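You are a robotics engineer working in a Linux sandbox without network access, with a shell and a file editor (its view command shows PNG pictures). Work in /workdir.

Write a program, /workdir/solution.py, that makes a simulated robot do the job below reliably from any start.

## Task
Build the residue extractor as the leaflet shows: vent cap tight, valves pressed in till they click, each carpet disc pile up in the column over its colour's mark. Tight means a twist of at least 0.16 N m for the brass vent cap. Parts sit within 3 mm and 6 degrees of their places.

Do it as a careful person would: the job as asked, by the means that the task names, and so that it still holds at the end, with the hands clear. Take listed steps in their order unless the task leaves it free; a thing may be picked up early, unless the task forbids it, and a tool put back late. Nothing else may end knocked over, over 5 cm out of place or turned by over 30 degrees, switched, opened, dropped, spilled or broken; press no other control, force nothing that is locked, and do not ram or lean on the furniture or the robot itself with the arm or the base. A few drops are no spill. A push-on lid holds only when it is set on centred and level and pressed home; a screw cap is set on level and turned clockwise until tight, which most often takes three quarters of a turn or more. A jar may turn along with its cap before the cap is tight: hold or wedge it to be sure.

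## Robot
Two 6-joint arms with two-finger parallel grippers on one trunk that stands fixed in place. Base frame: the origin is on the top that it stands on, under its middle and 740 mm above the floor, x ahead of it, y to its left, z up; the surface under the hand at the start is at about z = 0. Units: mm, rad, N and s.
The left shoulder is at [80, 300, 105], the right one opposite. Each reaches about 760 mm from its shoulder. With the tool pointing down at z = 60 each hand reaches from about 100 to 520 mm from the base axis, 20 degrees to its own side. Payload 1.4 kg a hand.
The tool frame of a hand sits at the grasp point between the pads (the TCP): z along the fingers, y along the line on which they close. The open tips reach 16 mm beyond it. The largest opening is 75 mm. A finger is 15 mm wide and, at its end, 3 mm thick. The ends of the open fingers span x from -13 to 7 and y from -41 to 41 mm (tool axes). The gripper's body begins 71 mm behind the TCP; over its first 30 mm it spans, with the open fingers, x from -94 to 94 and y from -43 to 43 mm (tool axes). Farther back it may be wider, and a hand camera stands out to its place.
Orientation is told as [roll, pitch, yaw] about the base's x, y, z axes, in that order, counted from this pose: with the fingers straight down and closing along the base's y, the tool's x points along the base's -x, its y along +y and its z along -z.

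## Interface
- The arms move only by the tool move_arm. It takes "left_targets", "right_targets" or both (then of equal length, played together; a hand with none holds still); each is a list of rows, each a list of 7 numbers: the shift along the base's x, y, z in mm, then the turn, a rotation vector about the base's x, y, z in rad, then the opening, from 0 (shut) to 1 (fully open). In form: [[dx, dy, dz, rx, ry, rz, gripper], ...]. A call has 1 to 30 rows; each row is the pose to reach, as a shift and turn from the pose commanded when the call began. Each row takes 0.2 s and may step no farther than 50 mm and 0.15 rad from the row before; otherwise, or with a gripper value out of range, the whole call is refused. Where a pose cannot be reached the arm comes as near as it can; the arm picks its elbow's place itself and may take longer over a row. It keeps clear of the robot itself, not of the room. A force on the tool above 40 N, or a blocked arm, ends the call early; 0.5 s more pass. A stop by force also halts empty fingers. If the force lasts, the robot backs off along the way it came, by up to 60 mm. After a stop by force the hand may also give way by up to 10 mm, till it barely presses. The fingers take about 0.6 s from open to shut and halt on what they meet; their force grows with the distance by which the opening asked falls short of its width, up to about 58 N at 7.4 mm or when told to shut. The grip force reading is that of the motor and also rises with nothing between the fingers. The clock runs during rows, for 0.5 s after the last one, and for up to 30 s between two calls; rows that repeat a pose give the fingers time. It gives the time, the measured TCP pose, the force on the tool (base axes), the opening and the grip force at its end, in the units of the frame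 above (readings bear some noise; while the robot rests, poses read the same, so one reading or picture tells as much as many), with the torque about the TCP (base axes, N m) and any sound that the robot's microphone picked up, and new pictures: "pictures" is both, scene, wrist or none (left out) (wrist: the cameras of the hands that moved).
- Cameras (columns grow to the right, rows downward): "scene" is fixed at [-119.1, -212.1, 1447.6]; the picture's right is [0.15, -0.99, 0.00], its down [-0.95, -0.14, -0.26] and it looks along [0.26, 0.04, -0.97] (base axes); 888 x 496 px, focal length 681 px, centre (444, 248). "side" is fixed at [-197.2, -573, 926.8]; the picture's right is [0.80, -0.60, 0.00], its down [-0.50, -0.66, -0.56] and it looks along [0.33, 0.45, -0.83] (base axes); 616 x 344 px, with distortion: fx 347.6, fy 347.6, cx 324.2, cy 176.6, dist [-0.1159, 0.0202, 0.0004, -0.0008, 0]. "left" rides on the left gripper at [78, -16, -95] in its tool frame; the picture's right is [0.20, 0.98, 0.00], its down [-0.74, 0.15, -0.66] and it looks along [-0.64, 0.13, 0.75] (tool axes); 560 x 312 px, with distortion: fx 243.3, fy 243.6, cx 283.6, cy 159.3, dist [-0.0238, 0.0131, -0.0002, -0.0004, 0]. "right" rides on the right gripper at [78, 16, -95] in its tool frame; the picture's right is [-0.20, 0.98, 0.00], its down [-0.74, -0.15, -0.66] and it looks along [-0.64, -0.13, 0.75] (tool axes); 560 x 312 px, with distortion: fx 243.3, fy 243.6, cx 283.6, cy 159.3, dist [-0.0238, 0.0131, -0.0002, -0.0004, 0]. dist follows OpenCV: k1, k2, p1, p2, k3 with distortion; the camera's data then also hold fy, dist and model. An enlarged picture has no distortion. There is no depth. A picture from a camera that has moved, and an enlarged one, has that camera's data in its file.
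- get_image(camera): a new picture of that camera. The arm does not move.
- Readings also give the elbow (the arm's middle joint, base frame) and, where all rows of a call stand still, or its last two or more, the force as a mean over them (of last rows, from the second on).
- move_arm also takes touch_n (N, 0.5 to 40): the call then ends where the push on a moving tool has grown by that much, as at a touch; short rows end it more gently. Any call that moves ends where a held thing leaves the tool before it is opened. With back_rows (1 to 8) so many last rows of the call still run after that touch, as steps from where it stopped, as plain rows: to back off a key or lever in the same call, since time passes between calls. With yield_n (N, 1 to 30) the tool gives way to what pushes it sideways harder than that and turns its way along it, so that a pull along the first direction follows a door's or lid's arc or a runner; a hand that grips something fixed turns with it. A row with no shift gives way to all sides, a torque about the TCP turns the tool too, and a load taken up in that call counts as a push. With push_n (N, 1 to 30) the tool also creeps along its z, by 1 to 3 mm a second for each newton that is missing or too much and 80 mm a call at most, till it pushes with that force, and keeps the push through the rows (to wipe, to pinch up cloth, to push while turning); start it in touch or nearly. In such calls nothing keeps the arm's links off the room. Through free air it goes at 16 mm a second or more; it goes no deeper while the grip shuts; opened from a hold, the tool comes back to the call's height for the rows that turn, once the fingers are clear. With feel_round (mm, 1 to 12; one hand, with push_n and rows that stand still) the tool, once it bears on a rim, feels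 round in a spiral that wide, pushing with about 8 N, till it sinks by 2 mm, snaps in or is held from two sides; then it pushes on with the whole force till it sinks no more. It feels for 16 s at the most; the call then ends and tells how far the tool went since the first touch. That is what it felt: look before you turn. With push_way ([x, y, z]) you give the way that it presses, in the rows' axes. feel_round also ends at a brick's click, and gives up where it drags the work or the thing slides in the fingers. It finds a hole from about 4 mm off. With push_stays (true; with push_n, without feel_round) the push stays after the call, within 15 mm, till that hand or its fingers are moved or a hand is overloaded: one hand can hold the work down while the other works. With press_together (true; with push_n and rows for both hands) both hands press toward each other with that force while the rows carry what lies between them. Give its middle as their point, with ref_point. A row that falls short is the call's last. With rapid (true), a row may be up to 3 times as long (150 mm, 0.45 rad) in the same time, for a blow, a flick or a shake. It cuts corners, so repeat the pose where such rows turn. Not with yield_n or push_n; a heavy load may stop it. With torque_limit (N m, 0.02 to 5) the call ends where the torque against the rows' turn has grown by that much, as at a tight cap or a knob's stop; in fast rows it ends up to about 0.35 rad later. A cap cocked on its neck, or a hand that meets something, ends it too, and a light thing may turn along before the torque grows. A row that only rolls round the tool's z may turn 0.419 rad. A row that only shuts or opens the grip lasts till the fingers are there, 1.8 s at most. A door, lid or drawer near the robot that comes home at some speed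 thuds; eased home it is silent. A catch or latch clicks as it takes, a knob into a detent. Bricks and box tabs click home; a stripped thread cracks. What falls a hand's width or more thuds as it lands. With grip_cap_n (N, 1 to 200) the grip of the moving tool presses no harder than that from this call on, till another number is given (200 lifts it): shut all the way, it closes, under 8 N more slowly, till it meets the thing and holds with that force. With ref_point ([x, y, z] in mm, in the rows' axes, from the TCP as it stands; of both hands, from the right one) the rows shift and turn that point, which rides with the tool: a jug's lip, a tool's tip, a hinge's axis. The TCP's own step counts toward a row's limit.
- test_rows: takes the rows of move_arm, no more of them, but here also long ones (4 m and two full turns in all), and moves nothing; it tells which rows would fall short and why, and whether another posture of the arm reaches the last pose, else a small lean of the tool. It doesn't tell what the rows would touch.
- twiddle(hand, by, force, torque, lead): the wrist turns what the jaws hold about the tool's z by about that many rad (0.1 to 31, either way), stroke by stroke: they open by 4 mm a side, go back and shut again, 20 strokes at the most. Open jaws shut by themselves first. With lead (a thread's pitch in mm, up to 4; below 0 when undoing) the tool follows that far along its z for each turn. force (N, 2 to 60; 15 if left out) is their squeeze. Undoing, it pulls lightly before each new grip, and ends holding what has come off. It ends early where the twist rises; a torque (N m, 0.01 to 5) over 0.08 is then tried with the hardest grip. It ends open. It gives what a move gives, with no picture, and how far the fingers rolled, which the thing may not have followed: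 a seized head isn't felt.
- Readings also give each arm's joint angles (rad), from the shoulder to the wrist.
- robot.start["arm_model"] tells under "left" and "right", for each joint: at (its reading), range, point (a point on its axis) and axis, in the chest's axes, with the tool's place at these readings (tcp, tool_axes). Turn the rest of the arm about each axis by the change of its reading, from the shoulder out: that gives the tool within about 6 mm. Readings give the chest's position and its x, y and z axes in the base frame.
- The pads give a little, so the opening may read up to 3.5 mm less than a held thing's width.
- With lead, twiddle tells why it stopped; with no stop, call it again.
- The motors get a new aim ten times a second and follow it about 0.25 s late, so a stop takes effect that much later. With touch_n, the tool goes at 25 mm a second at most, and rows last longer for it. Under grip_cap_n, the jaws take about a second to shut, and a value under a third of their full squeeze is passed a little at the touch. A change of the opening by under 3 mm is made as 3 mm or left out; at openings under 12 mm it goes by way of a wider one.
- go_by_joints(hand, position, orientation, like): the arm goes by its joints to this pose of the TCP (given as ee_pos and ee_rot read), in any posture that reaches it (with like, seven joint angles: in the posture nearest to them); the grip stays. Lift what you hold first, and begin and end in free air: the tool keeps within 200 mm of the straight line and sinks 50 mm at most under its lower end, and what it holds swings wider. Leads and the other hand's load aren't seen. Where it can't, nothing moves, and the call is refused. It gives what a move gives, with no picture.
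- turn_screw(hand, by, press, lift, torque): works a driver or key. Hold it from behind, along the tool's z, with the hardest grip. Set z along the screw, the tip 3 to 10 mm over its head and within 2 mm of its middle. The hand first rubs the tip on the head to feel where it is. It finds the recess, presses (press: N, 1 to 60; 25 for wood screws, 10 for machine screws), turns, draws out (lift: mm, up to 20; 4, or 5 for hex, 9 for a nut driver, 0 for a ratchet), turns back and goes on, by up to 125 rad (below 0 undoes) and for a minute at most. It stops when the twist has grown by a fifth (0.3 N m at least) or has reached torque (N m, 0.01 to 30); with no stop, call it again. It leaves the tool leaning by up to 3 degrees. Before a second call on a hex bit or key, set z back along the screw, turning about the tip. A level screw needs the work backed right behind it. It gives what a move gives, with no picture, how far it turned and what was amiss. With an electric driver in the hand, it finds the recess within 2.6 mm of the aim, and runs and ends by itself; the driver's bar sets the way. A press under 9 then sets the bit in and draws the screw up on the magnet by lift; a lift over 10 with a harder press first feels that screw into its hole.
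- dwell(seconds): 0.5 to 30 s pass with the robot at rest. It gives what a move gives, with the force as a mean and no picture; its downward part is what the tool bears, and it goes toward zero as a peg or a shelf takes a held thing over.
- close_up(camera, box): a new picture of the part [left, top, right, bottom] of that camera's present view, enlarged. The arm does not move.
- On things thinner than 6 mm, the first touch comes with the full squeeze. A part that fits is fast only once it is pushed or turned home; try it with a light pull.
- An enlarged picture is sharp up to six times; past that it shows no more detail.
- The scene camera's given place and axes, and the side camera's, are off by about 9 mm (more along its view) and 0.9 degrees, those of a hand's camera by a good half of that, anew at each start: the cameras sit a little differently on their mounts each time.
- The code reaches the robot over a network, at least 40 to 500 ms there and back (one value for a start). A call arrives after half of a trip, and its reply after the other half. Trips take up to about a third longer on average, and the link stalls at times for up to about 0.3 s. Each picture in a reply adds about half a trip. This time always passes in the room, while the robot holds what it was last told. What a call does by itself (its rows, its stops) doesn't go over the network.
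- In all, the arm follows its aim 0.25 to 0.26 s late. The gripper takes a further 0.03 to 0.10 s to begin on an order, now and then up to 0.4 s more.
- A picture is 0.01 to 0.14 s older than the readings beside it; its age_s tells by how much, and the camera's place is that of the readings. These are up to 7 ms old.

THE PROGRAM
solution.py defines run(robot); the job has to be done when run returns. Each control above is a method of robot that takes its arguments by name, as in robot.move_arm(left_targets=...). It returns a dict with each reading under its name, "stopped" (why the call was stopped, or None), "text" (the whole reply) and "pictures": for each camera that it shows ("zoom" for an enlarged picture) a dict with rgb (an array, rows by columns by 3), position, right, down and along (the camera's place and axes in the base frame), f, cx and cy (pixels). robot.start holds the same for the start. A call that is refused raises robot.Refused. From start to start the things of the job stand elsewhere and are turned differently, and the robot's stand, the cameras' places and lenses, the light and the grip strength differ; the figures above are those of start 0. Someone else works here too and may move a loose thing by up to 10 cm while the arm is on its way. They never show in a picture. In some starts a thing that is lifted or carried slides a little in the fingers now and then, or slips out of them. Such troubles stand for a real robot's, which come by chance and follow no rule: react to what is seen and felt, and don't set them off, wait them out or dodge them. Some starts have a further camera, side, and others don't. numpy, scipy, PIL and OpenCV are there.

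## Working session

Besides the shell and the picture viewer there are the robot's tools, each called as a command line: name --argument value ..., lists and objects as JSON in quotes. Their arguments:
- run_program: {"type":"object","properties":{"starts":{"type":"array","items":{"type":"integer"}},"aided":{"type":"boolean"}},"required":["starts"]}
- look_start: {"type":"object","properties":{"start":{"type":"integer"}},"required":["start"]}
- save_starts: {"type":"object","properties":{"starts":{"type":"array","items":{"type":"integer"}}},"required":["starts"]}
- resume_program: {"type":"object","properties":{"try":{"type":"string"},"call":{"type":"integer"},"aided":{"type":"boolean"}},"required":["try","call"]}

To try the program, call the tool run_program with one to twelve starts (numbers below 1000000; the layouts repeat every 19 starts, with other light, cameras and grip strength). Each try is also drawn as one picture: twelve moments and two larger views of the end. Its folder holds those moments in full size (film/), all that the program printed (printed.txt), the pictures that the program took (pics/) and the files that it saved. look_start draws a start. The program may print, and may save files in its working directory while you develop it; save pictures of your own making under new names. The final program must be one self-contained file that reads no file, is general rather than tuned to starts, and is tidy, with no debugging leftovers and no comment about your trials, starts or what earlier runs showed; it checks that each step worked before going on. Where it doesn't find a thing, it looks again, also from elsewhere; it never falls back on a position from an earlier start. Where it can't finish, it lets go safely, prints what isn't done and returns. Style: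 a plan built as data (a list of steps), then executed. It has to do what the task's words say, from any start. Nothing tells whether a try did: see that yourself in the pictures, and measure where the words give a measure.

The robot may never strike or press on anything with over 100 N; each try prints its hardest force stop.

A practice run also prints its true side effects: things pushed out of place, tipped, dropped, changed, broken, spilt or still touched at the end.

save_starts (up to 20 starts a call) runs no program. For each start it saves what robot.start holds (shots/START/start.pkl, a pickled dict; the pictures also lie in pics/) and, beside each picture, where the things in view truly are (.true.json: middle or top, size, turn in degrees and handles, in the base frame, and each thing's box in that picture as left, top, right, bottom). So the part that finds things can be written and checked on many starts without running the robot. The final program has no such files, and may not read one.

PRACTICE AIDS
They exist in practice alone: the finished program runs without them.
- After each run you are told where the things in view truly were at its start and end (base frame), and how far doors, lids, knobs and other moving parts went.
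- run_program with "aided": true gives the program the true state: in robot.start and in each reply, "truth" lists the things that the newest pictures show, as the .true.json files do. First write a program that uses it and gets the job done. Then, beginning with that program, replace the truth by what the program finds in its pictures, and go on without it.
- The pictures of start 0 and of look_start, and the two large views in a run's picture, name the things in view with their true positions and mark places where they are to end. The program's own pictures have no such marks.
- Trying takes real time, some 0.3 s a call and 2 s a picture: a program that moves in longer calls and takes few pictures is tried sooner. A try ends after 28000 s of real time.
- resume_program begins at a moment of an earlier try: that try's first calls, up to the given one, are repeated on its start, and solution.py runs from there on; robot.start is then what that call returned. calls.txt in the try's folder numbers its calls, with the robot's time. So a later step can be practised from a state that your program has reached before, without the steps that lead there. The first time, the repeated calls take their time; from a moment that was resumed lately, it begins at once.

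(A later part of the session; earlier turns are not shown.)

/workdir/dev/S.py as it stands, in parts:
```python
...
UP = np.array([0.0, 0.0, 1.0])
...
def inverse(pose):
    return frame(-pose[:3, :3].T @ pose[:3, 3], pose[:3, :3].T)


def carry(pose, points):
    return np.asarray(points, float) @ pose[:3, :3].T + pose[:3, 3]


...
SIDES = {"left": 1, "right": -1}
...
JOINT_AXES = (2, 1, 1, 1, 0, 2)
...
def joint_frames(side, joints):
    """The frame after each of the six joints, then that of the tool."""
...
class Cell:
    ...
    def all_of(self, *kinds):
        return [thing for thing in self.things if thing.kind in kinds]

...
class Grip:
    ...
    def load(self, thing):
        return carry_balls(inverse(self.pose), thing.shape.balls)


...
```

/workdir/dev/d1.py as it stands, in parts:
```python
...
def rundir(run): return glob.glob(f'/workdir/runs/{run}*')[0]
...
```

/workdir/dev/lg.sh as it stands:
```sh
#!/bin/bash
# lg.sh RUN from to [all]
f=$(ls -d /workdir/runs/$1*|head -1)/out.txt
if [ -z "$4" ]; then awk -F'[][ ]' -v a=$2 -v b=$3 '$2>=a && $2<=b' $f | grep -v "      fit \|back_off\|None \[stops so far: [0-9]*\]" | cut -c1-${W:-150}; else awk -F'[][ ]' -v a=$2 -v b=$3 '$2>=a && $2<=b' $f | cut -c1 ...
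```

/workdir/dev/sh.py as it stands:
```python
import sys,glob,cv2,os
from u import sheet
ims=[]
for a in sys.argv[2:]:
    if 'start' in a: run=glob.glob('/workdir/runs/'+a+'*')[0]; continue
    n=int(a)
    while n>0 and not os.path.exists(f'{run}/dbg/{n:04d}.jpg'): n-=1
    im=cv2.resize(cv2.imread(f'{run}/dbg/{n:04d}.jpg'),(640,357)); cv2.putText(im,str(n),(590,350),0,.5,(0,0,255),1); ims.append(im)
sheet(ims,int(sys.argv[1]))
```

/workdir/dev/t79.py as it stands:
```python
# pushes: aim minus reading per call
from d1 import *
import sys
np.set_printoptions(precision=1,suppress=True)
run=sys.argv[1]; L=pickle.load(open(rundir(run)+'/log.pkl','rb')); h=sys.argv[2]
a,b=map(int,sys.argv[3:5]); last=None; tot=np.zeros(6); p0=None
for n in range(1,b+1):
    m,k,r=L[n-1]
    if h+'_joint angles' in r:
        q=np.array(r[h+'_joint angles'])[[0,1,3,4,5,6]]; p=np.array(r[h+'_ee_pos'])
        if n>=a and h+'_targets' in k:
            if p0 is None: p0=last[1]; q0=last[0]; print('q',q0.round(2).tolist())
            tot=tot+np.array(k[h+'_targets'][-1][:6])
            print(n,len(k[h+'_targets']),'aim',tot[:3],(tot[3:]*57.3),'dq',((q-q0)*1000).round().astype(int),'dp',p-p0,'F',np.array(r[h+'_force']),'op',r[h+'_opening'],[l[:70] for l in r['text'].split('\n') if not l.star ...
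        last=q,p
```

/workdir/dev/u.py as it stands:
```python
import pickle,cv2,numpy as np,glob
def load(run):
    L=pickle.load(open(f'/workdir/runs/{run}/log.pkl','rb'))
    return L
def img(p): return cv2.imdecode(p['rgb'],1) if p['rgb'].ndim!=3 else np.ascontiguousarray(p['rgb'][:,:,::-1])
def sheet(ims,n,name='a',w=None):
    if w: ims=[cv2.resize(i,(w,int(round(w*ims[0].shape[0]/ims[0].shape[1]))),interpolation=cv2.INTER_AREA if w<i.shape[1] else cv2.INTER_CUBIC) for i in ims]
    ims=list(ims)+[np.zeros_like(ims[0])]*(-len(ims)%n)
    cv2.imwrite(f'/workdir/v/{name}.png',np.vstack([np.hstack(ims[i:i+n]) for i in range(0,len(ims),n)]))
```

```bash
cd /workdir/dev; cat > t95.py <<'E'
from d1 import *
D=pickle.load(open('fr.pkl','rb'))
np.set_printoptions(precision=1,suppress=True)
def grav(side,q):
    F=joint_frames(side,q); pts=[(1,carry(F[1],(0,0,132)),1.0),(2,carry(F[2],(-60,0,130)),0.9),(3,carry(F[3],(-20,0,50)),0.5),(5,carry(F[5],(10,0,60)),0.9)]
    t=np.zeros(6)
    for j in range(6):
        ax=F[j][:3,JOINT_AXES[j]]
        t[j]=sum(ax@np.cross(p-F[j][:3,3],-UP*m*9.8) for k,p,m in pts if k>=j)/1000
    return t
for j in range(6):
    X=[x for x in D if x[3]==j and x[8]<3]
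    g=np.array([grav(SIDES[x[1]],np.array(x[9:]))[j] for x in X]); w=np.array([x[4] for x in X]); y=np.array([x[5] for x in X])*1000
    A=np.c_[w,w*np.abs(g),np.ones(len(w)),g]; ok=np.abs(y)<50
    c=np.linalg.lstsq(A[ok],y[ok],rcond=None)[0]; r=y-A@c
    c0=np.linalg.lstsq(A[ok][:,[0,2]],y[ok],rcond=None)[0]; r0=y-A[:,[0,2]]@c0
    key=np.array([x[0]+x[1] for x in X]); r2=r.copy()
    for k in set(key):
        m=(key==k)&ok
        if m.sum()>8: r2[m]-=A[m][:,[0,2]]@np.linalg.lstsq(A[m][:,[0,2]],r[m],rcond=None)[0]
    print(j,len(y),'g',np.percentile(np.abs(g),[10,50,90]),'coef',c,'sd',r0[ok].std().round(1),r[ok].std().round(1),r2[ok].std().round(1), 'pcts',np.percentile(r*w,[1,5,50,95,99]))
E
python t95.py
```

```text
0 1684 g [0. 0. 0.] coef [9.5 0.  0.1 0. ] sd 4.6 4.6 4.1 pcts [-11.4  -6.1  -0.    6.9  18.3]
1 1833 g [1.5 4.3 9.3] coef [ 9.6  2.  -1.3 -0.2] sd 7.1 5.4 5.0 pcts [-14.7  -7.5  -0.1   8.6  18. ]
2 1854 g [4.8 5.1 5.4] coef [ 9.2  2.2  1.8 -1. ] sd 6.7 6.6 6.3 pcts [-18.7  -9.3   0.2  10.1  19.5]
3 1524 g [0.1 0.6 0.9] coef [23.3  1.  -1.6  0.7] sd 6.4 6.3 5.5 pcts [-16.6  -8.8   0.2   9.4  29.6]
4 1276 g [0.  0.1 0.3] coef [21.1 -4.   0.1 -2.8] sd 5.2 5.2 4.0 pcts [-12.3  -7.2   0.2   7.2  16.9]
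5 1587 g [0. 0. 0.] coef [ 17.6 -43.6  -0.4 -25.9] sd 5.6 5.6 4.7 pcts [-12.8  -7.5  -0.1   8.   13. ]
```

```bash
cd /workdir/dev; ./lg.sh 026_start250 1585 1812 | grep -v "NOFIT\|inspect\|face\|confirm" | cut -c1-140| head -75; echo; ./lg.sh 026_start253 770 790 | grep -v NOFIT; echo;  ./lg.sh 026_start249 1535 1570 | grep -v NOFIT
```

```text
[1602 1507s]   PICK right disc@[399,-454,7] to T[ 400.  -165.9   11.6]z[ 0.    0.98 -0.17] lean 136 h 2.50 cost 0.24 1.68
[1606 1536s]   recheck right disc@[399,-454,7]
[1611 1539s]     steer [ 0.5 -0.9  0.7] [-0.5 -0.1  0. ] -> [-0.3 -0.4  0.1] in 1
[1612 1541s]     pinch 20.00 of 20.90 F 8.30
[1613 1543s]   set_down right <Stance>
[1621 1556s] ===== put the blue disc into its column cpu 132.72
[1621 1556s]   PICK right disc@[402,-160,10] final lean 88 h 7 cost 0.07 3.11
[1624 1568s]   recheck right disc@[402,-160,10]
[1631 1573s]     steer [ 1.3  0.5 -1.7] [-0.4 -0.   0. ] -> [ 0.4 -0.2  0.7] in 3
[1632 1576s]     pinch 20.00 of 19.50 F 12.10
[1633 1577s]   insert right <Seat> <Stance>
[1633 1577s]   TROUBLE no free path for the right arm
[1633 1577s] ===== put the blue disc into its column cpu 133.88
[1633 1577s]   recover 0
[1637 1581s]   set_aside right
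[1645 1581s]   set_down right <Stance>
[1675 1598s]   PICK left disc@[402,-161,10] final lean 56 h 10 cost 0.08 3.56
[1678 1612s]   recheck left disc@[402,-161,10]
[1686 1620s]     steer [-0.2  1.3 -3.9] [0.8 0.3 0.6] -> [0.1 0.  0.4] in 4
[1687 1622s]     pinch 20.00 of 19.50 F 12.90
[1688 1623s]   insert left <Seat> <Stance>
[1691 1634s]   watchers left <Seat> <Stance> -> [left scene side]
[1697 1634s]     placing disc aside 2.19 lean 3.78 depth -2.60 seen [valve disc column]
[1698 1634s]   line_up left [left scene side] <Seat>
[1705 1644s]     steer [-1.2  2.4  0.4] [-2.  -3.4  0.1] -> [0.2 0.3 1.4] in 7
[1708 1644s]     placing disc aside 1.18 lean 1.71 depth -2.07 seen [valve disc column]
[1712 1648s]     steer [-1.1  1.1  0.9] [ 0.1  1.6 -0. ] -> [0.2 0.1 0.3] in 4
[1715 1648s]     placing disc aside 0.21 lean 0.79 depth -2.16 seen [valve disc column]
[1719 1651s]     placing disc aside 0.45 lean 2.53 depth 0.45 seen [valve disc column]
[1719 1651s]   enter left [left scene side] <Seat> -> False
[1727 1654s]     placing disc aside 3.26 lean 3.77 depth -8.52 seen [valve disc column]
[1727 1654s]   line_up left [left scene side] <Seat>
[1734 1663s]     steer [-0.9  3.7 -5.5] [ 2.5  2.5 -0. ] -> [0.1 0.4 1.7] in 7
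[1737 1663s]     placing disc aside 0.83 lean 3.22 depth -0.94 seen [valve disc column]
[1744 1671s]     steer [-0.5  1.3  2. ] [-0.8 -3.2  0. ] -> [ 0.3 -1.7  1.9] in 7
[1747 1671s]     placing disc aside 2.19 lean 0.78 depth 1.19 seen [valve disc column]
[1749 1674s]     steer [-0.2 -1.6  4.2] [-0.7  0.6 -0. ] -> [ 0.2 -0.2  0.2] in 2
[1752 1674s]     placing disc aside 0.49 lean 0.62 depth -2.83 seen [valve disc column]
[1756 1676s]     placing disc aside 1.23 lean 0.56 depth 7.18 seen [valve disc column]
[1756 1676s]   enter left [left scene side] <Seat> -> True
[1757 1678s]   TROUBLE the left arm cannot keep to a straight line
[1757 1678s] ===== put the blue disc into its column cpu 144.18
[1757 1678s]   recover 0
[1763 1692s]   visit [ 285.63 -176.75  194.8 ] [[-237.1    64.33 1286.06] [-55.11  12.61 139.68] [-237.51   66.22 1295.96]]
[1768 1702s]     placing disc aside 0.22 lean 0.28 depth 6.50 seen [valve disc column]
[1768 1702s]   visit [ 286.07 -176.84  197.29] [[-55.11  12.61 139.68] [-237.51   66.22 1295.96] [ -84.39 -148.    196.18]]
[1772 1704s]     placing disc aside 0.23 lean 0.94 depth 6.16 seen [valve disc column]
[1772 1704s]   verify <Seat> disc@[286,-177,198] -> False
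[1772 1704s]   PICK right disc@[286,-177,198] final lean 32 h 10 cost 1.75 2.94
[1780 1722s]     steer [ 0.2 -1.1  0.8] [ 2.1 -1.1 -0.1] -> [-0.4  0.5 -0.3] in 2
[1781 1724s]     pinch 27.80 of 19.50 F 11.30
[1781 1724s]   TROUBLE the fingers did not close on the disc as they should
[1781 1724s] ===== put the blue disc into its column cpu 151.08
[1781 1724s]   recover 0
[1787 1734s]   visit [ 285.89 -177.33  195.52] [[ -82.06 -142.97  198.16] [-118.11  -13.06   83.42] [-118.25  -11.52   53.02]]
[1792 1743s]     placing disc aside 0.33 lean 1.61 depth 6.29 seen [valve disc column]
[1792 1743s]   visit [ 286.32 -177.22  197.54] [[-118.11  -13.06   83.42] [-118.25  -11.52   53.02] [ -83.98 -145.39  196.89]]
[1796 1746s]     placing disc aside 0.20 lean 2.05 depth 6.08 seen [valve disc column]
[1796 1746s]   verify <Seat> disc@[286,-177,198] -> False
[1796 1746s]   PICK left disc@[286,-177,198] final lean 48 h 10 cost 1.81 3.09
[1802 1767s]       group 2 m 0.71 n 266 sur 8 [-0.3  2.3  2.9 -0.3  0.1  0.8]
[1810 1775s]     steer [ 0.9 -0.6  2.7] [-1.2  1.6  0. ] -> [-0.5  0.  -0.9] in 5
[1811 1777s]     pinch 27.60 of 19.50 F 8.80
[1811 1777s]   TROUBLE the fingers did not close on the disc as they should
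[1811 1777s] ===== put the blue disc into its column cpu 157.27
[1811 1777s]   SKIPPING put the blue disc into its column
[1811 1777s]   recover 0

[771 999s]     placing valve aside 0.31 lean 0.73 depth -2.60 seen [lid valve]
[774 1001s]     placing valve aside 0.30 lean 1.19 depth 2.31 seen [lid valve]
[779 1007s]   ! move_arm None [heard: snap]
[781 1009s]     pushed [ -1.06  -0.34 -10.45] heard: snap
[781 1009s]   enter right [right left] <Seat> -> True
[783 1012s] ===== set valve 2 into its port cpu 97.24
[783 1012s]   PICK left valve@[497,190,9] final lean 48 h 23 cost 0.00 2.34
[783 1012s]   TROUBLE no free path for the right arm
[783 1012s] ===== set valve 2 into its port cpu 97.61
[783 1012s]   recover 0
[790 1029s]   PICK left valve@[422,272,9] final lean 80 h 23 cost 0.25 2.17

[1535 1622s]     placing column aside 0.49 lean 1.21 depth -2.70 seen [lid column valve]
[1535 1622s]   enter left [left scene side] <Seat> -> False
[1543 1626s]     placing column aside 2.12 lean 2.54 depth -16.98 seen [lid column valve]
[1543 1626s]   line_up left [left scene side] <Seat>
[1550 1636s]     steer [ -1.6   2.1 -13.9] [ 2.2  0.4 -0. ] -> [ 0.2  0.7 -2.1] in 7
[1553 1636s]     placing column aside 0.78 lean 1.25 depth -5.45 seen [lid column valve]
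[1555 1640s]     steer [-1.   0.1 -2.4] [ 1.  -0.1 -0. ] -> [ 0.  -0.   0.7] in 2
[1558 1640s]     placing column aside 0.50 lean 1.30 depth -2.01 seen [lid column valve]
[1562 1642s]     placing column aside 0.57 lean 0.63 depth 8.25 seen [column lid valve]
[1562 1642s]   enter left [left scene side] <Seat> -> True
[1564 1646s]   TROUBLE the left arm cannot keep to a straight line
[1564 1646s] ===== put column 2 into its valve cpu 154.70
[1564 1646s]   recover 0
[1570 1659s]   visit [ 286.67 -293.69  164.01] [[ -9.84 124.35   6.64] [-587.83  212.13 1303.04] [-363.22  601.27  829.62]]
```

```bash
cd /workdir/dev; cat > t96.py <<'E'
from d1 import *
import sys
np.set_printoptions(precision=0,suppress=True)
for run,h in (('026_start249',0),('026_start250',0),('026_start254',1)):
    print(run)
    for f in sorted(glob.glob(rundir(run)+'/cp/*.pkl'))[::2]:
        j=pickle.load(open(f,'rb')); H=j.cell.hands[h]
        print(f[-8:-4],(H.leads.mean(0)*1000).round().astype(int),(np.diff(H.leads,axis=0)[0]*500).round().astype(int))
E
python t96.py; python sh.py 3 026_start250 1620 1626 1677 1680 1706 1754 1766 1767 1770
```

```text
026_start249
0259 [ 3  7 -5 -1  2  2] [ 8 19 25 20 22 14]
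0368 [ 4  7 -3 -2  1  1] [ 9 20 24 20 21 15]
0443 [ 2  8 -6  2  0  0] [ 7 19 24 19 22 15]
0528 [ 3  5 -2 -1  2  1] [ 8 18 22 20 22 14]
0732 [ 1  3  1 -3  1  1] [ 8 17 20 19 21 14]
0849 [ 2  4 -4  1  1  1] [ 6 19 22 20 22 14]
1076 [ 0  4 -5 -5  5  2] [ 7 19 19 21 22 14]
1292 [ 3  6 -4 -3  2  2] [ 7 18 18 20 22 14]
1452 [ 1  5 -5  0  0  1] [ 7 19 22 18 22 14]
1574 [ 2  7 -7 -1  1  4] [ 8 29 22 20 21 11]
1660 [ 3  3 -6 -2 -1  2] [ 8 26 22 21 20 13]
1742 [ 0  3 -2 -2 -2 -1] [ 8 23 22 21 21 13]
1806 [ 2  1  3 -5 -2 -1] [ 8 21 20 21 21 13]
1883 [ 1  4 -2 -2 -2  0] [ 7 21 22 21 22 15]
026_start250
0129 [ 2  1  0 -3  1  0] [11 16 17 23 23 16]
0317 [ 1 -9 -2 -6 -3 -2] [ 8 28 19 27 24 17]
0388 [ 2 -5 -3 -3 -1  1] [ 9 26 19 26 23 16]
0479 [ 2 -4 -6  4  4  0] [ 9 27 21 28 26 13]
0559 [ 2  0 -5 -2  3 -1] [ 9 23 21 26 23 14]
0647 [ 1  1 -1 -2  1 -1] [10 17 20 25 22 15]
0742 [ 3 -4 -1  0  2  1] [ 9 24 18 24 22 12]
0833 [ 2  0 -1 -3  5  3] [ 7 31 17 14 22  8]
1121 [ 0  2 -3 -4  2  3] [ 6 30 18 15 21  9]
1279 [ 2  1 -2  3  2  0] [ 7 23 19 18 22 14]
1389 [ 1  0  0  4 -1  0] [ 7 28 23 26 24 13]
1479 [ -1 -10  -7  -3   1   0] [ 8 26 24 26 22 15]
1633 [-2 -6 -5 -3  0 -1] [ 8 24 25 25 23 15]
1781 [  1  -2   3 -10   3  -3] [ 9 29 19 13 22 13]
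1897 [ 0 -2 -2  0  1  4] [ 8 25 21 16 21 14]
2009 [-2 -5  0  0 -2  1] [ 7 22 20 19 21 15]
026_start254
0103 [ 1 -2  1 -3  0  2] [ 9 14 19 20 21 16]
0229 [-2  3 -3  1  2 -7] [ 8 25 19 19 25 13]
0402 [ -4   3 -10   2  -1  -1] [ 8 25 21 23 23 16]
0480 [-2 -1 -5 -1  0 -1] [ 8 20 22 24 22 16]
0606 [-1 -5 -6  0 -4  2] [ 8 25 19 21 23 16]
0653 [-2  1 -1 -4 -2  3] [ 9 24 19 19 25 12]
1057 [ 0 -5 -1 -9 -5  3] [ 8 24 19 22 19 17]
1144 [-1  0 -3 -2 -1 -1] [ 9 20 20 21 21 17]
1290 [ 0 -6 -4  4  1  1] [10 31 15 19 25 13]
1402 [ 1 -6 -1  1  2  2] [ 9 27 16 20 24 14]
1515 [-1 -8 -3  0 -3  0] [10 23 19 22 23 16]
1654 [-3 -4 -1  2 -2 -2] [ 8 19 18 22 22 17]
1841 [-1 -3 -1 -2  2 -2] [ 9 17 21 18 24 19]
2076 [ -2  12   1   7 -40   2] [10 30 16 23 32 15]
2149 [ -2  12   1   7 -40   2] [10 30 16 23 32 15]
2413 [-2 -6 -1 -4 -6  2] [ 8 27 18 17 23 10]
```

View /workdir/v/a.png

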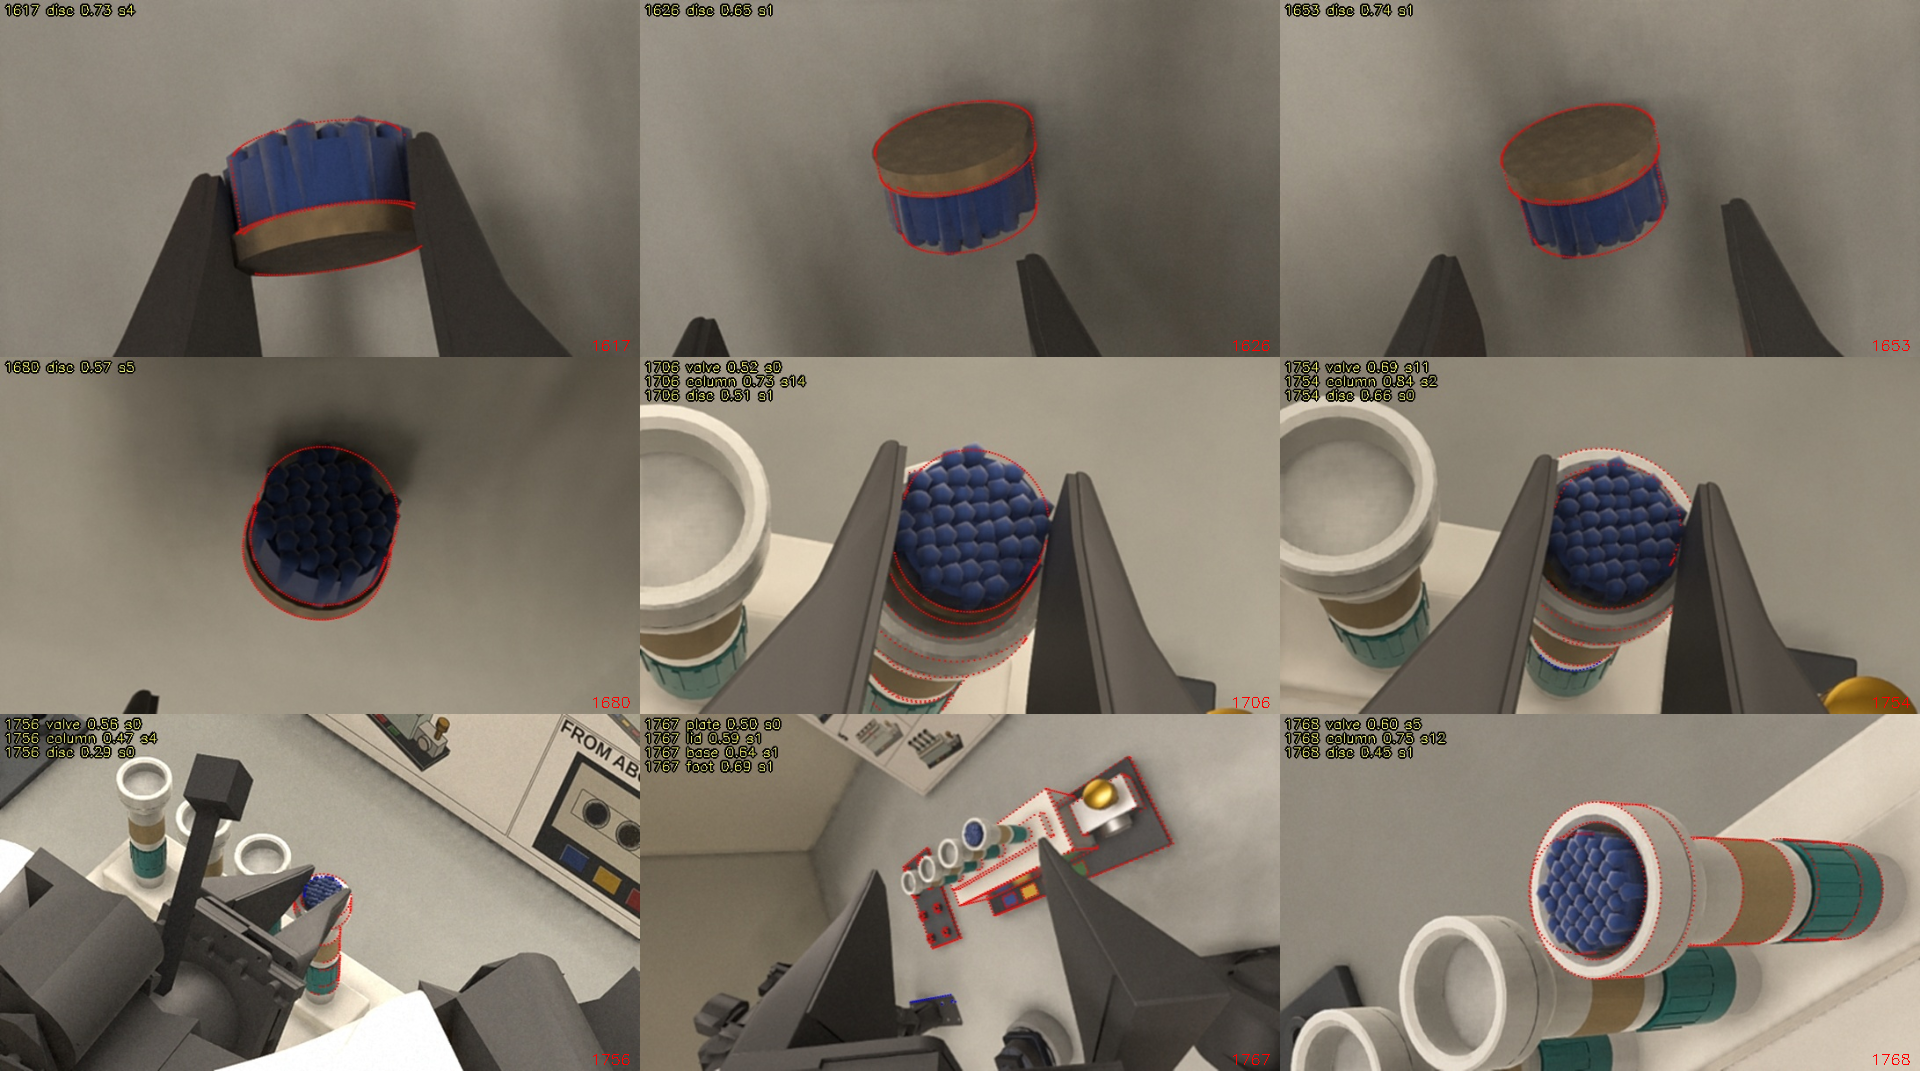

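```bash
cd /workdir/dev; cat > t97.py <<'E'
from d1 import *
for d in sorted(glob.glob('/workdir/runs/026_*')):
    j=pickle.load(open(sorted(glob.glob(d+'/cp/*.pkl'))[-1],'rb')); c=j.cell; b=c.all_of('base')[0]
    print(d[-3:],'lid x',[round((inverse(b.pose)@t.pose)[0,0]) for t in c.all_of('lid')],[(s.seat.pile) for s in j.plan if s.seat.pile],[(s.pile,round(carry(inverse(b.pose),t.centre)[0])) for s,t in j.fitter.filled.items() if s.pile])
E
python t97.py; python - <<'E'
import json
T=json.load(open('/workdir/shots/3/pics/000_scene.true.json')); print(T.keys()); 
for t in T['things']: print({k:v for k,v in t.items() if k not in('box',)})
E
```

```text
247 lid x [-1] ['blue', 'yellow', 'red'] []
248 lid x [-1] ['blue', 'yellow', 'red', 'green'] [('blue', 60), ('yellow', 20), ('red', -20), ('green', -61)]
249 lid x [1] ['blue', 'yellow', 'red', 'green'] [('blue', -61), ('yellow', -20), ('red', 20), ('green', 62)]
250 lid x [-1] ['yellow', 'red', 'green'] [('yellow', 20), ('red', -20), ('green', -61)]
252 lid x [-1] ['blue', 'yellow', 'red', 'green'] [('blue', 58), ('yellow', 19), ('red', -21), ('green', -61)]
253 lid x [-1] ['blue', 'yellow', 'red', 'green'] [('blue', 61), ('yellow', 20), ('red', -20), ('green', -61)]
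254 lid x [-1] ['blue', 'yellow', 'red', 'green'] [('blue', 61), ('yellow', 20)]
255 lid x [-1] ['blue', 'red'] [('blue', 59)]
dict_keys(['time_s', 'things'])
{'name': 'orange vial rack', 'centre': [378.0, -32.0, 31.0], 'size': [178.0, 60.0, 62.0], 'yaw': -90.0, 'tilt': 0, 'foot_top_z': [0.0, 62.0]}
{'name': 'white extractor lid', 'centre': [425.0, -286.0, 21.0], 'size': [192.0, 74.0, 41.0], 'yaw': -97.0, 'tilt': 0, 'foot_top_z': [0.0, 41.0]}
{'name': 'collecting vial', 'centre': [508.0, -495.0, 28.0], 'size': [22.0, 22.0, 56.0], 'yaw': -108.0, 'tilt': 0, 'foot_top_z': [0.0, 56.0]}
{'name': 'filter column', 'centre': [230.0, 280.0, 34.0], 'size': [29.0, 29.0, 67.0], 'yaw': -66.0, 'tilt': 0, 'foot_top_z': [0.0, 67.0]}
{'name': 'blue carpet disc', 'centre': [410.0, -442.0, 7.0], 'size': [21.0, 21.0, 13.0], 'yaw': 85.0, 'tilt': 180, 'foot_top_z': [0.0, 13.0]}
{'name': 'collecting vial', 'centre': [121.0, -144.0, 28.0], 'size': [22.0, 22.0, 56.0], 'yaw': -136.0, 'tilt': 0, 'foot_top_z': [0.0, 56.0]}
{'name': 'filter column', 'centre': [450.0, 74.0, 34.0], 'size': [29.0, 29.0, 67.0], 'yaw': -19.0, 'tilt': 0, 'foot_top_z': [0.0, 67.0]}
{'name': 'yellow carpet disc', 'centre': [161.0, -423.0, 7.0], 'size': [21.0, 21.0, 13.0], 'yaw': 132.0, 'tilt': 0, 'foot_top_z': [0.0, 13.0]}
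{'name': 'collecting vial', 'centre': [503.0, -447.0, 28.0], 'size': [22.0, 22.0, 56.0], 'yaw': 130.0, 'tilt': 0, 'foot_top_z': [0.0, 56.0]}
{'name': 'filter column', 'centre': [87.0, -2.0, 34.0], 'size': [29.0, 29.0, 67.0], 'yaw': 123.0, 'tilt': 0, 'foot_top_z': [0.0, 67.0]}
{'name': 'red carpet disc', 'centre': [147.0, -471.0, 7.0], 'size': [21.0, 21.0, 13.0], 'yaw': -155.0, 'tilt': 0, 'foot_top_z': [0.0, 13.0]}
{'name': 'collecting vial', 'centre': [444.0, -122.0, 28.0], 'size': [22.0, 22.0, 56.0], 'yaw': 71.0, 'tilt': 0, 'foot_top_z': [0.0, 56.0]}
{'name': 'filter column', 'centre': [212.0, 118.0, 42.0], 'size': [29.0, 29.0, 67.0], 'yaw': 98.0, 'tilt': 0, 'foot_top_z': [8.0, 75.0]}
{'name': 'green carpet disc', 'centre': [202.0, -393.0, 7.0], 'size': [21.0, 21.0, 13.0], 'yaw': 66.0, 'tilt': 0, 'foot_top_z': [0.0, 13.0]}
{'name': 'teal flow valve', 'centre': [308.0, 259.0, 10.0], 'size': [19.0, 19.0, 34.0], 'yaw': 128.0, 'tilt': 90, 'foot_top_z': [0.0, 19.0]}
{'name': 'teal flow valve', 'centre': [134.0, 201.0, 10.0], 'size': [19.0, 19.0, 34.0], 'yaw': -168.0, 'tilt': 90, 'foot_top_z': [0.0, 19.0]}
```

```bash
cd /workdir/dev; ./lg.sh 026_start248 1820 1950 | grep -v "NOFIT\|inspect\|face\|confirm\|line_up\|steer" | cut -c1-120| head -32; echo; ./lg.sh 026_start254 2030 2290 | grep -v "NOFIT\|inspect\|face\|confirm\|line_up" | cut -c1-120 | head -60
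```

```text
[1864 2754s]   PICK right disc@[144,-346,6] final lean 32 h 10 cost 0.30 2.69
[1870 2796s]   recheck right disc@[144,-346,6]
[1877 2804s]     pinch 20.00 of 19.50 F 12.60
[1878 2806s]   insert right <Seat> <Stance>
[1882 2818s]   watchers right <Seat> <Stance> -> [right left]
[1886 2818s]     placing disc aside 2.66 lean 0.51 depth -23.13 seen [disc column]
[1892 2825s]     placing disc aside 0.74 lean 0.77 depth -2.25 seen [disc column]
[1895 2828s]     placing disc aside 1.18 lean 1.69 depth 1.55 seen [disc column]
[1895 2828s]   enter right [right left] <Seat> -> False
[1901 2831s]     placing disc aside 0.59 lean 1.71 depth -2.38 seen [disc column]
[1906 2837s]     placing disc aside 1.24 lean 0.85 depth -3.46 seen [disc column]
[1909 2841s]     placing disc aside 0.93 lean 2.11 depth 1.61 seen [disc column]
[1909 2841s]   enter right [right left] <Seat> -> False
[1915 2844s]     placing disc aside 0.98 lean 2.39 depth -0.81 seen [disc column]
[1919 2849s]     placing disc aside 1.05 lean 0.44 depth -3.26 seen [disc column]
[1922 2852s]     placing disc aside 0.60 lean 1.49 depth 1.32 seen [disc column]
[1922 2852s]   enter right [right left] <Seat> -> False
[1928 2856s]     placing disc aside 2.56 lean 1.38 depth -6.62 seen [disc column]
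[1934 2864s]     placing disc aside 1.20 lean 1.13 depth 1.66 seen [disc column]
[1938 2867s]     placing disc aside 1.36 lean 0.83 depth -2.75 seen [disc column]
[1941 2869s]     placing disc aside 1.14 lean 1.05 depth -2.97 seen [disc column]
[1944 2872s]     placing disc aside 0.51 lean 1.70 depth 1.02 seen [disc column]
[1944 2872s]   enter right [right left] <Seat> -> False
[1950 2876s]     placing disc aside 0.45 lean 2.18 depth -2.29 seen [disc column]
[1950 2876s]   TROUBLE the disc would not go in
[1950 2876s] ===== put the red disc into its column cpu 113.99
[1950 2876s]   recover 0

[2032 2628s]     steer [-0.6 -0.  -1.6] [-0.  -0.8  0.1] -> [-1.  -0.2 -1.3] in 7
[2034 2628s]     placing disc aside 0.91 lean 1.60 depth -5.04 seen [disc column]
[2042 2638s]     steer [-0.7 -0.1 -2. ] [-0.8 -1.1  0.2] -> [-0.8  0.3 -1.9] in 8
[2044 2638s]     placing disc aside 0.93 lean 1.19 depth -5.33 seen [disc column]
[2051 2648s]     steer [-0.4 -0.2 -2.4] [-0.4 -1.   0.1] -> [-1.1  0.2 -2. ] in 7
[2053 2648s]     placing disc aside 1.08 lean 2.12 depth -5.36 seen [disc column]
[2060 2658s]     steer [-0.6  0.1 -2.4] [-1.5 -0.8  0.3] -> [-2.3 -0.8 -2. ] in 7
[2062 2658s]     placing disc aside 1.84 lean 1.92 depth -8.28 seen [disc column]
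[2070 2669s]     steer [-0.6  0.6 -5.4] [-0.8  1.3  0.1] -> [-3.1  0.8 -3.7] in 8
[2072 2669s]     placing disc aside 1.42 lean 3.49 depth -7.25 seen [disc column]
[2075 2672s]     placing disc aside 0.72 lean 9.59 depth -4.37 seen [disc column]
[2075 2672s]   enter right [right left] <Seat> -> False
[2076 2674s]   TROUBLE the right arm cannot keep to a straight line
[2076 2674s] ===== put the red disc into its column cpu 167.98
[2076 2674s]   recover 0
[2079 2677s]   set_aside right
[2087 2685s]   set_down right <Stance>
[2092 2697s]   TROUBLE the right arm did not get where it was sent
[2092 2697s] ===== put the red disc into its column cpu 168.51
[2092 2697s]   recover 1
[2095 2700s]   set_aside right
[2106 2700s]   set_down right <Stance>
[2114 2713s]   forget disc@[156,162,10]
[2114 2713s]   examine right [156.5  162.47  10.5 ]
[2115 2713s]     sightings disc0.74@[160,178] disc0.65@[160,179] disc0.54@[159,176] disc0.49@[159,174]
[2118 2723s]   complete
[2118 2723s]   visit [159.64 178.68   6.01] [[ -16.37 -154.4    49.75]]
[2132 2728s]   PICK left disc@[160,172,6] final lean 40 h 10 cost 0.25 2.33
[2134 2740s]   recheck left disc@[160,172,6]
[2139 2743s]     steer [-0.8  0.4  0.1] [0.1 0.  0. ] -> [-0.8  0.4  0.1] in 0
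[2140 2746s]     pinch 19.80 of 19.50 F 13.10
[2141 2748s]   insert left <Seat> <Stance>
[2149 2767s]   TROUBLE the right arm did not get where it was sent
[2149 2767s] ===== put the red disc into its column cpu 172.77
[2149 2767s]   recover 0
[2152 2770s]   set_aside left
[2161 2776s]   set_down left <Stance>
[2174 2799s]   PICK right disc@[140,-1,6] final lean 48 h 10 cost 0.22 2.53
[2177 2813s]   recheck right disc@[140,-1,6]
[2179 2813s]   forget disc@[140,-1,6]
[2179 2813s]   examine right [139.98  -0.57   6.03]
[2180 2813s]     sightings disc0.75@[144,6] disc0.51@[141,2] disc0.49@[142,3]
[2190 2827s]     steer [ 5.5 -0.4  1.5] [ 1.1 -1.3 -1.1] -> [0.1 0.  0.3] in 7
[2191 2830s]     pinch 19.80 of 19.50 F 10.10
[2192 2831s]   insert right <Seat> <Stance>
[2196 2843s]   watchers right <Seat> <Stance> -> [right left]
[2200 2843s]     placing disc aside 5.87 lean 1.51 depth -11.91 seen [disc valve]
[2202 2843s]     placing disc aside 5.16 lean 8.28 depth -13.30 seen [valve disc column]
[2204 2849s]     steer [-5.9  2.8 -9.9] [ 1.7 -8.5 -0.1] -> [ 0.1  0.  -0.6] in 1
[2206 2849s]     placing disc aside 2.43 lean 1.21 depth -2.55 seen [disc column]
[2209 2854s]     steer [-2.5  1.3  0.6] [ 1.  -1.4 -0. ] -> [ 0.2 -0.4  0.5] in 3
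[2211 2854s]     placing disc aside 0.62 lean 0.13 depth -1.79 seen [disc column]
[2214 2857s]     placing disc aside 0.49 lean 1.38 depth 1.02 seen [disc valve column]
[2214 2857s]   enter right [right left] <Seat> -> False
[2220 2860s]     placing disc aside 1.07 lean 1.09 depth 0.32 seen [disc column]
[2221 2864s]     steer [-1.6 -0.3  3.4] [-0.8 -0.6  0.1] -> [-0.6 -0.5  1.2] in 1
[2223 2864s]     placing disc aside 0.56 lean 1.59 depth -1.81 seen [disc column]
[2226 2868s]     steer [-1.2 -0.4  1.2] [-1.3 -0.6  0.1] -> [-0.2  0.1  0.1] in 3
[2228 2868s]     placing disc aside 0.74 lean 1.74 depth -2.25 seen [disc column]
[2231 2871s]     placing disc aside 0.71 lean 1.95 depth 0.26 seen [disc column]
```

```bash
cd /workdir/dev; python t79.py 026_start248 right 1893 1894; python t79.py 026_start248 right 1907 1908; python t79.py 026_start254 right 2212 2213; ./lg.sh 026_start255 2304 2440 | grep -v "NOFIT\|inspect\|face\|confirm\|line_up\|steer" | cut -c1-120| head -24; python sh.py 3 026_start248 1894 1895 1909 026_start254 2043 2044 2071 2213 2214 2231 026_start255 2385 2386 2387
```

```text
q [0.46, 0.14, 1.5, 1.44, 1.02, 1.64]
1893 6 aim [ 2.1  1.1 -6.8] [-0.6  1.1  0. ] dq [-2 14  0  0 -2  0] dp [ 1.5  0.9 -3.9] F [0.5 1.  1.8] op 19.9 []
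q [0.46, 0.13, 1.5, 1.44, 1.02, 1.65]
1907 7 aim [ 2.4  1.5 -7.7] [-0.6  1.3  0. ] dq [ 0 17  0  0 -2 -2] dp [ 1.9  0.8 -5.1] F [0.5 0.8 1.7] op 19.9 []
q [0.71, 0.11, 1.47, 1.02, 0.91, -0.74]
2212 6 aim [ 1.7  1.  -6.5] [-0.7  0.7 -0. ] dq [  0  12   0 -13   0   2] dp [ 3.1  2.5 -3.5] F [ 0.2 -0.2 -0.1] op 19.8 []
[2304 1684s]   TROUBLE there is no room for the fingers at the disc
[2304 1684s] ===== put the yellow disc into its column cpu 185.67
[2304 1684s]   SKIPPING put the yellow disc into its column
[2304 1684s]   recover 0
[2350 1691s]   PICK right disc@[62,104,6] final lean 24 h 10 cost 0.01 1.82
[2353 1706s]   recheck right disc@[62,104,6]
[2360 1712s]     pinch 20.00 of 19.50 F 13.40
[2361 1714s]   insert right <Seat> <Stance>
[2365 1724s]   watchers right <Seat> <Stance> -> [right left]
[2367 1724s]       group 3 m 0.65 n 268 sur 5 [ 2.3 -1.5  0.1  0.1 -0.3 -0.1]
[2369 1724s]     placing disc aside 3.56 lean 0.08 depth -20.94 seen [column disc]
[2374 1728s]     placing disc aside 2.15 lean 0.37 depth -2.01 seen [column disc]
[2381 1733s]     placing disc aside 1.97 lean 0.94 depth -2.50 seen [column disc]
[2386 1737s]     placing disc aside 1.13 lean 1.41 depth -2.74 seen [column disc]
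[2389 1739s]     placing disc aside 0.23 lean 1.91 depth 1.65 seen [column disc]
[2389 1739s]   enter right [right left] <Seat> -> False
[2395 1742s]     placing disc aside 0.33 lean 1.81 depth -1.05 seen [column disc]
[2401 1748s]     placing disc aside 1.04 lean 1.69 depth -2.38 seen [column disc]
[2404 1750s]     placing disc aside 0.28 lean 1.65 depth 1.63 seen [column disc]
[2404 1750s]   enter right [right left] <Seat> -> False
[2410 1752s]     placing disc aside 0.67 lean 1.89 depth -0.05 seen [column disc]
[2414 1756s]     placing disc aside 0.92 lean 0.77 depth -1.69 seen [column disc]
[2417 1757s]     placing disc aside 0.63 lean 1.03 depth -1.93 seen [column disc]
[2420 1759s]     placing disc aside 0.53 lean 0.90 depth 1.71 seen [column disc]
```

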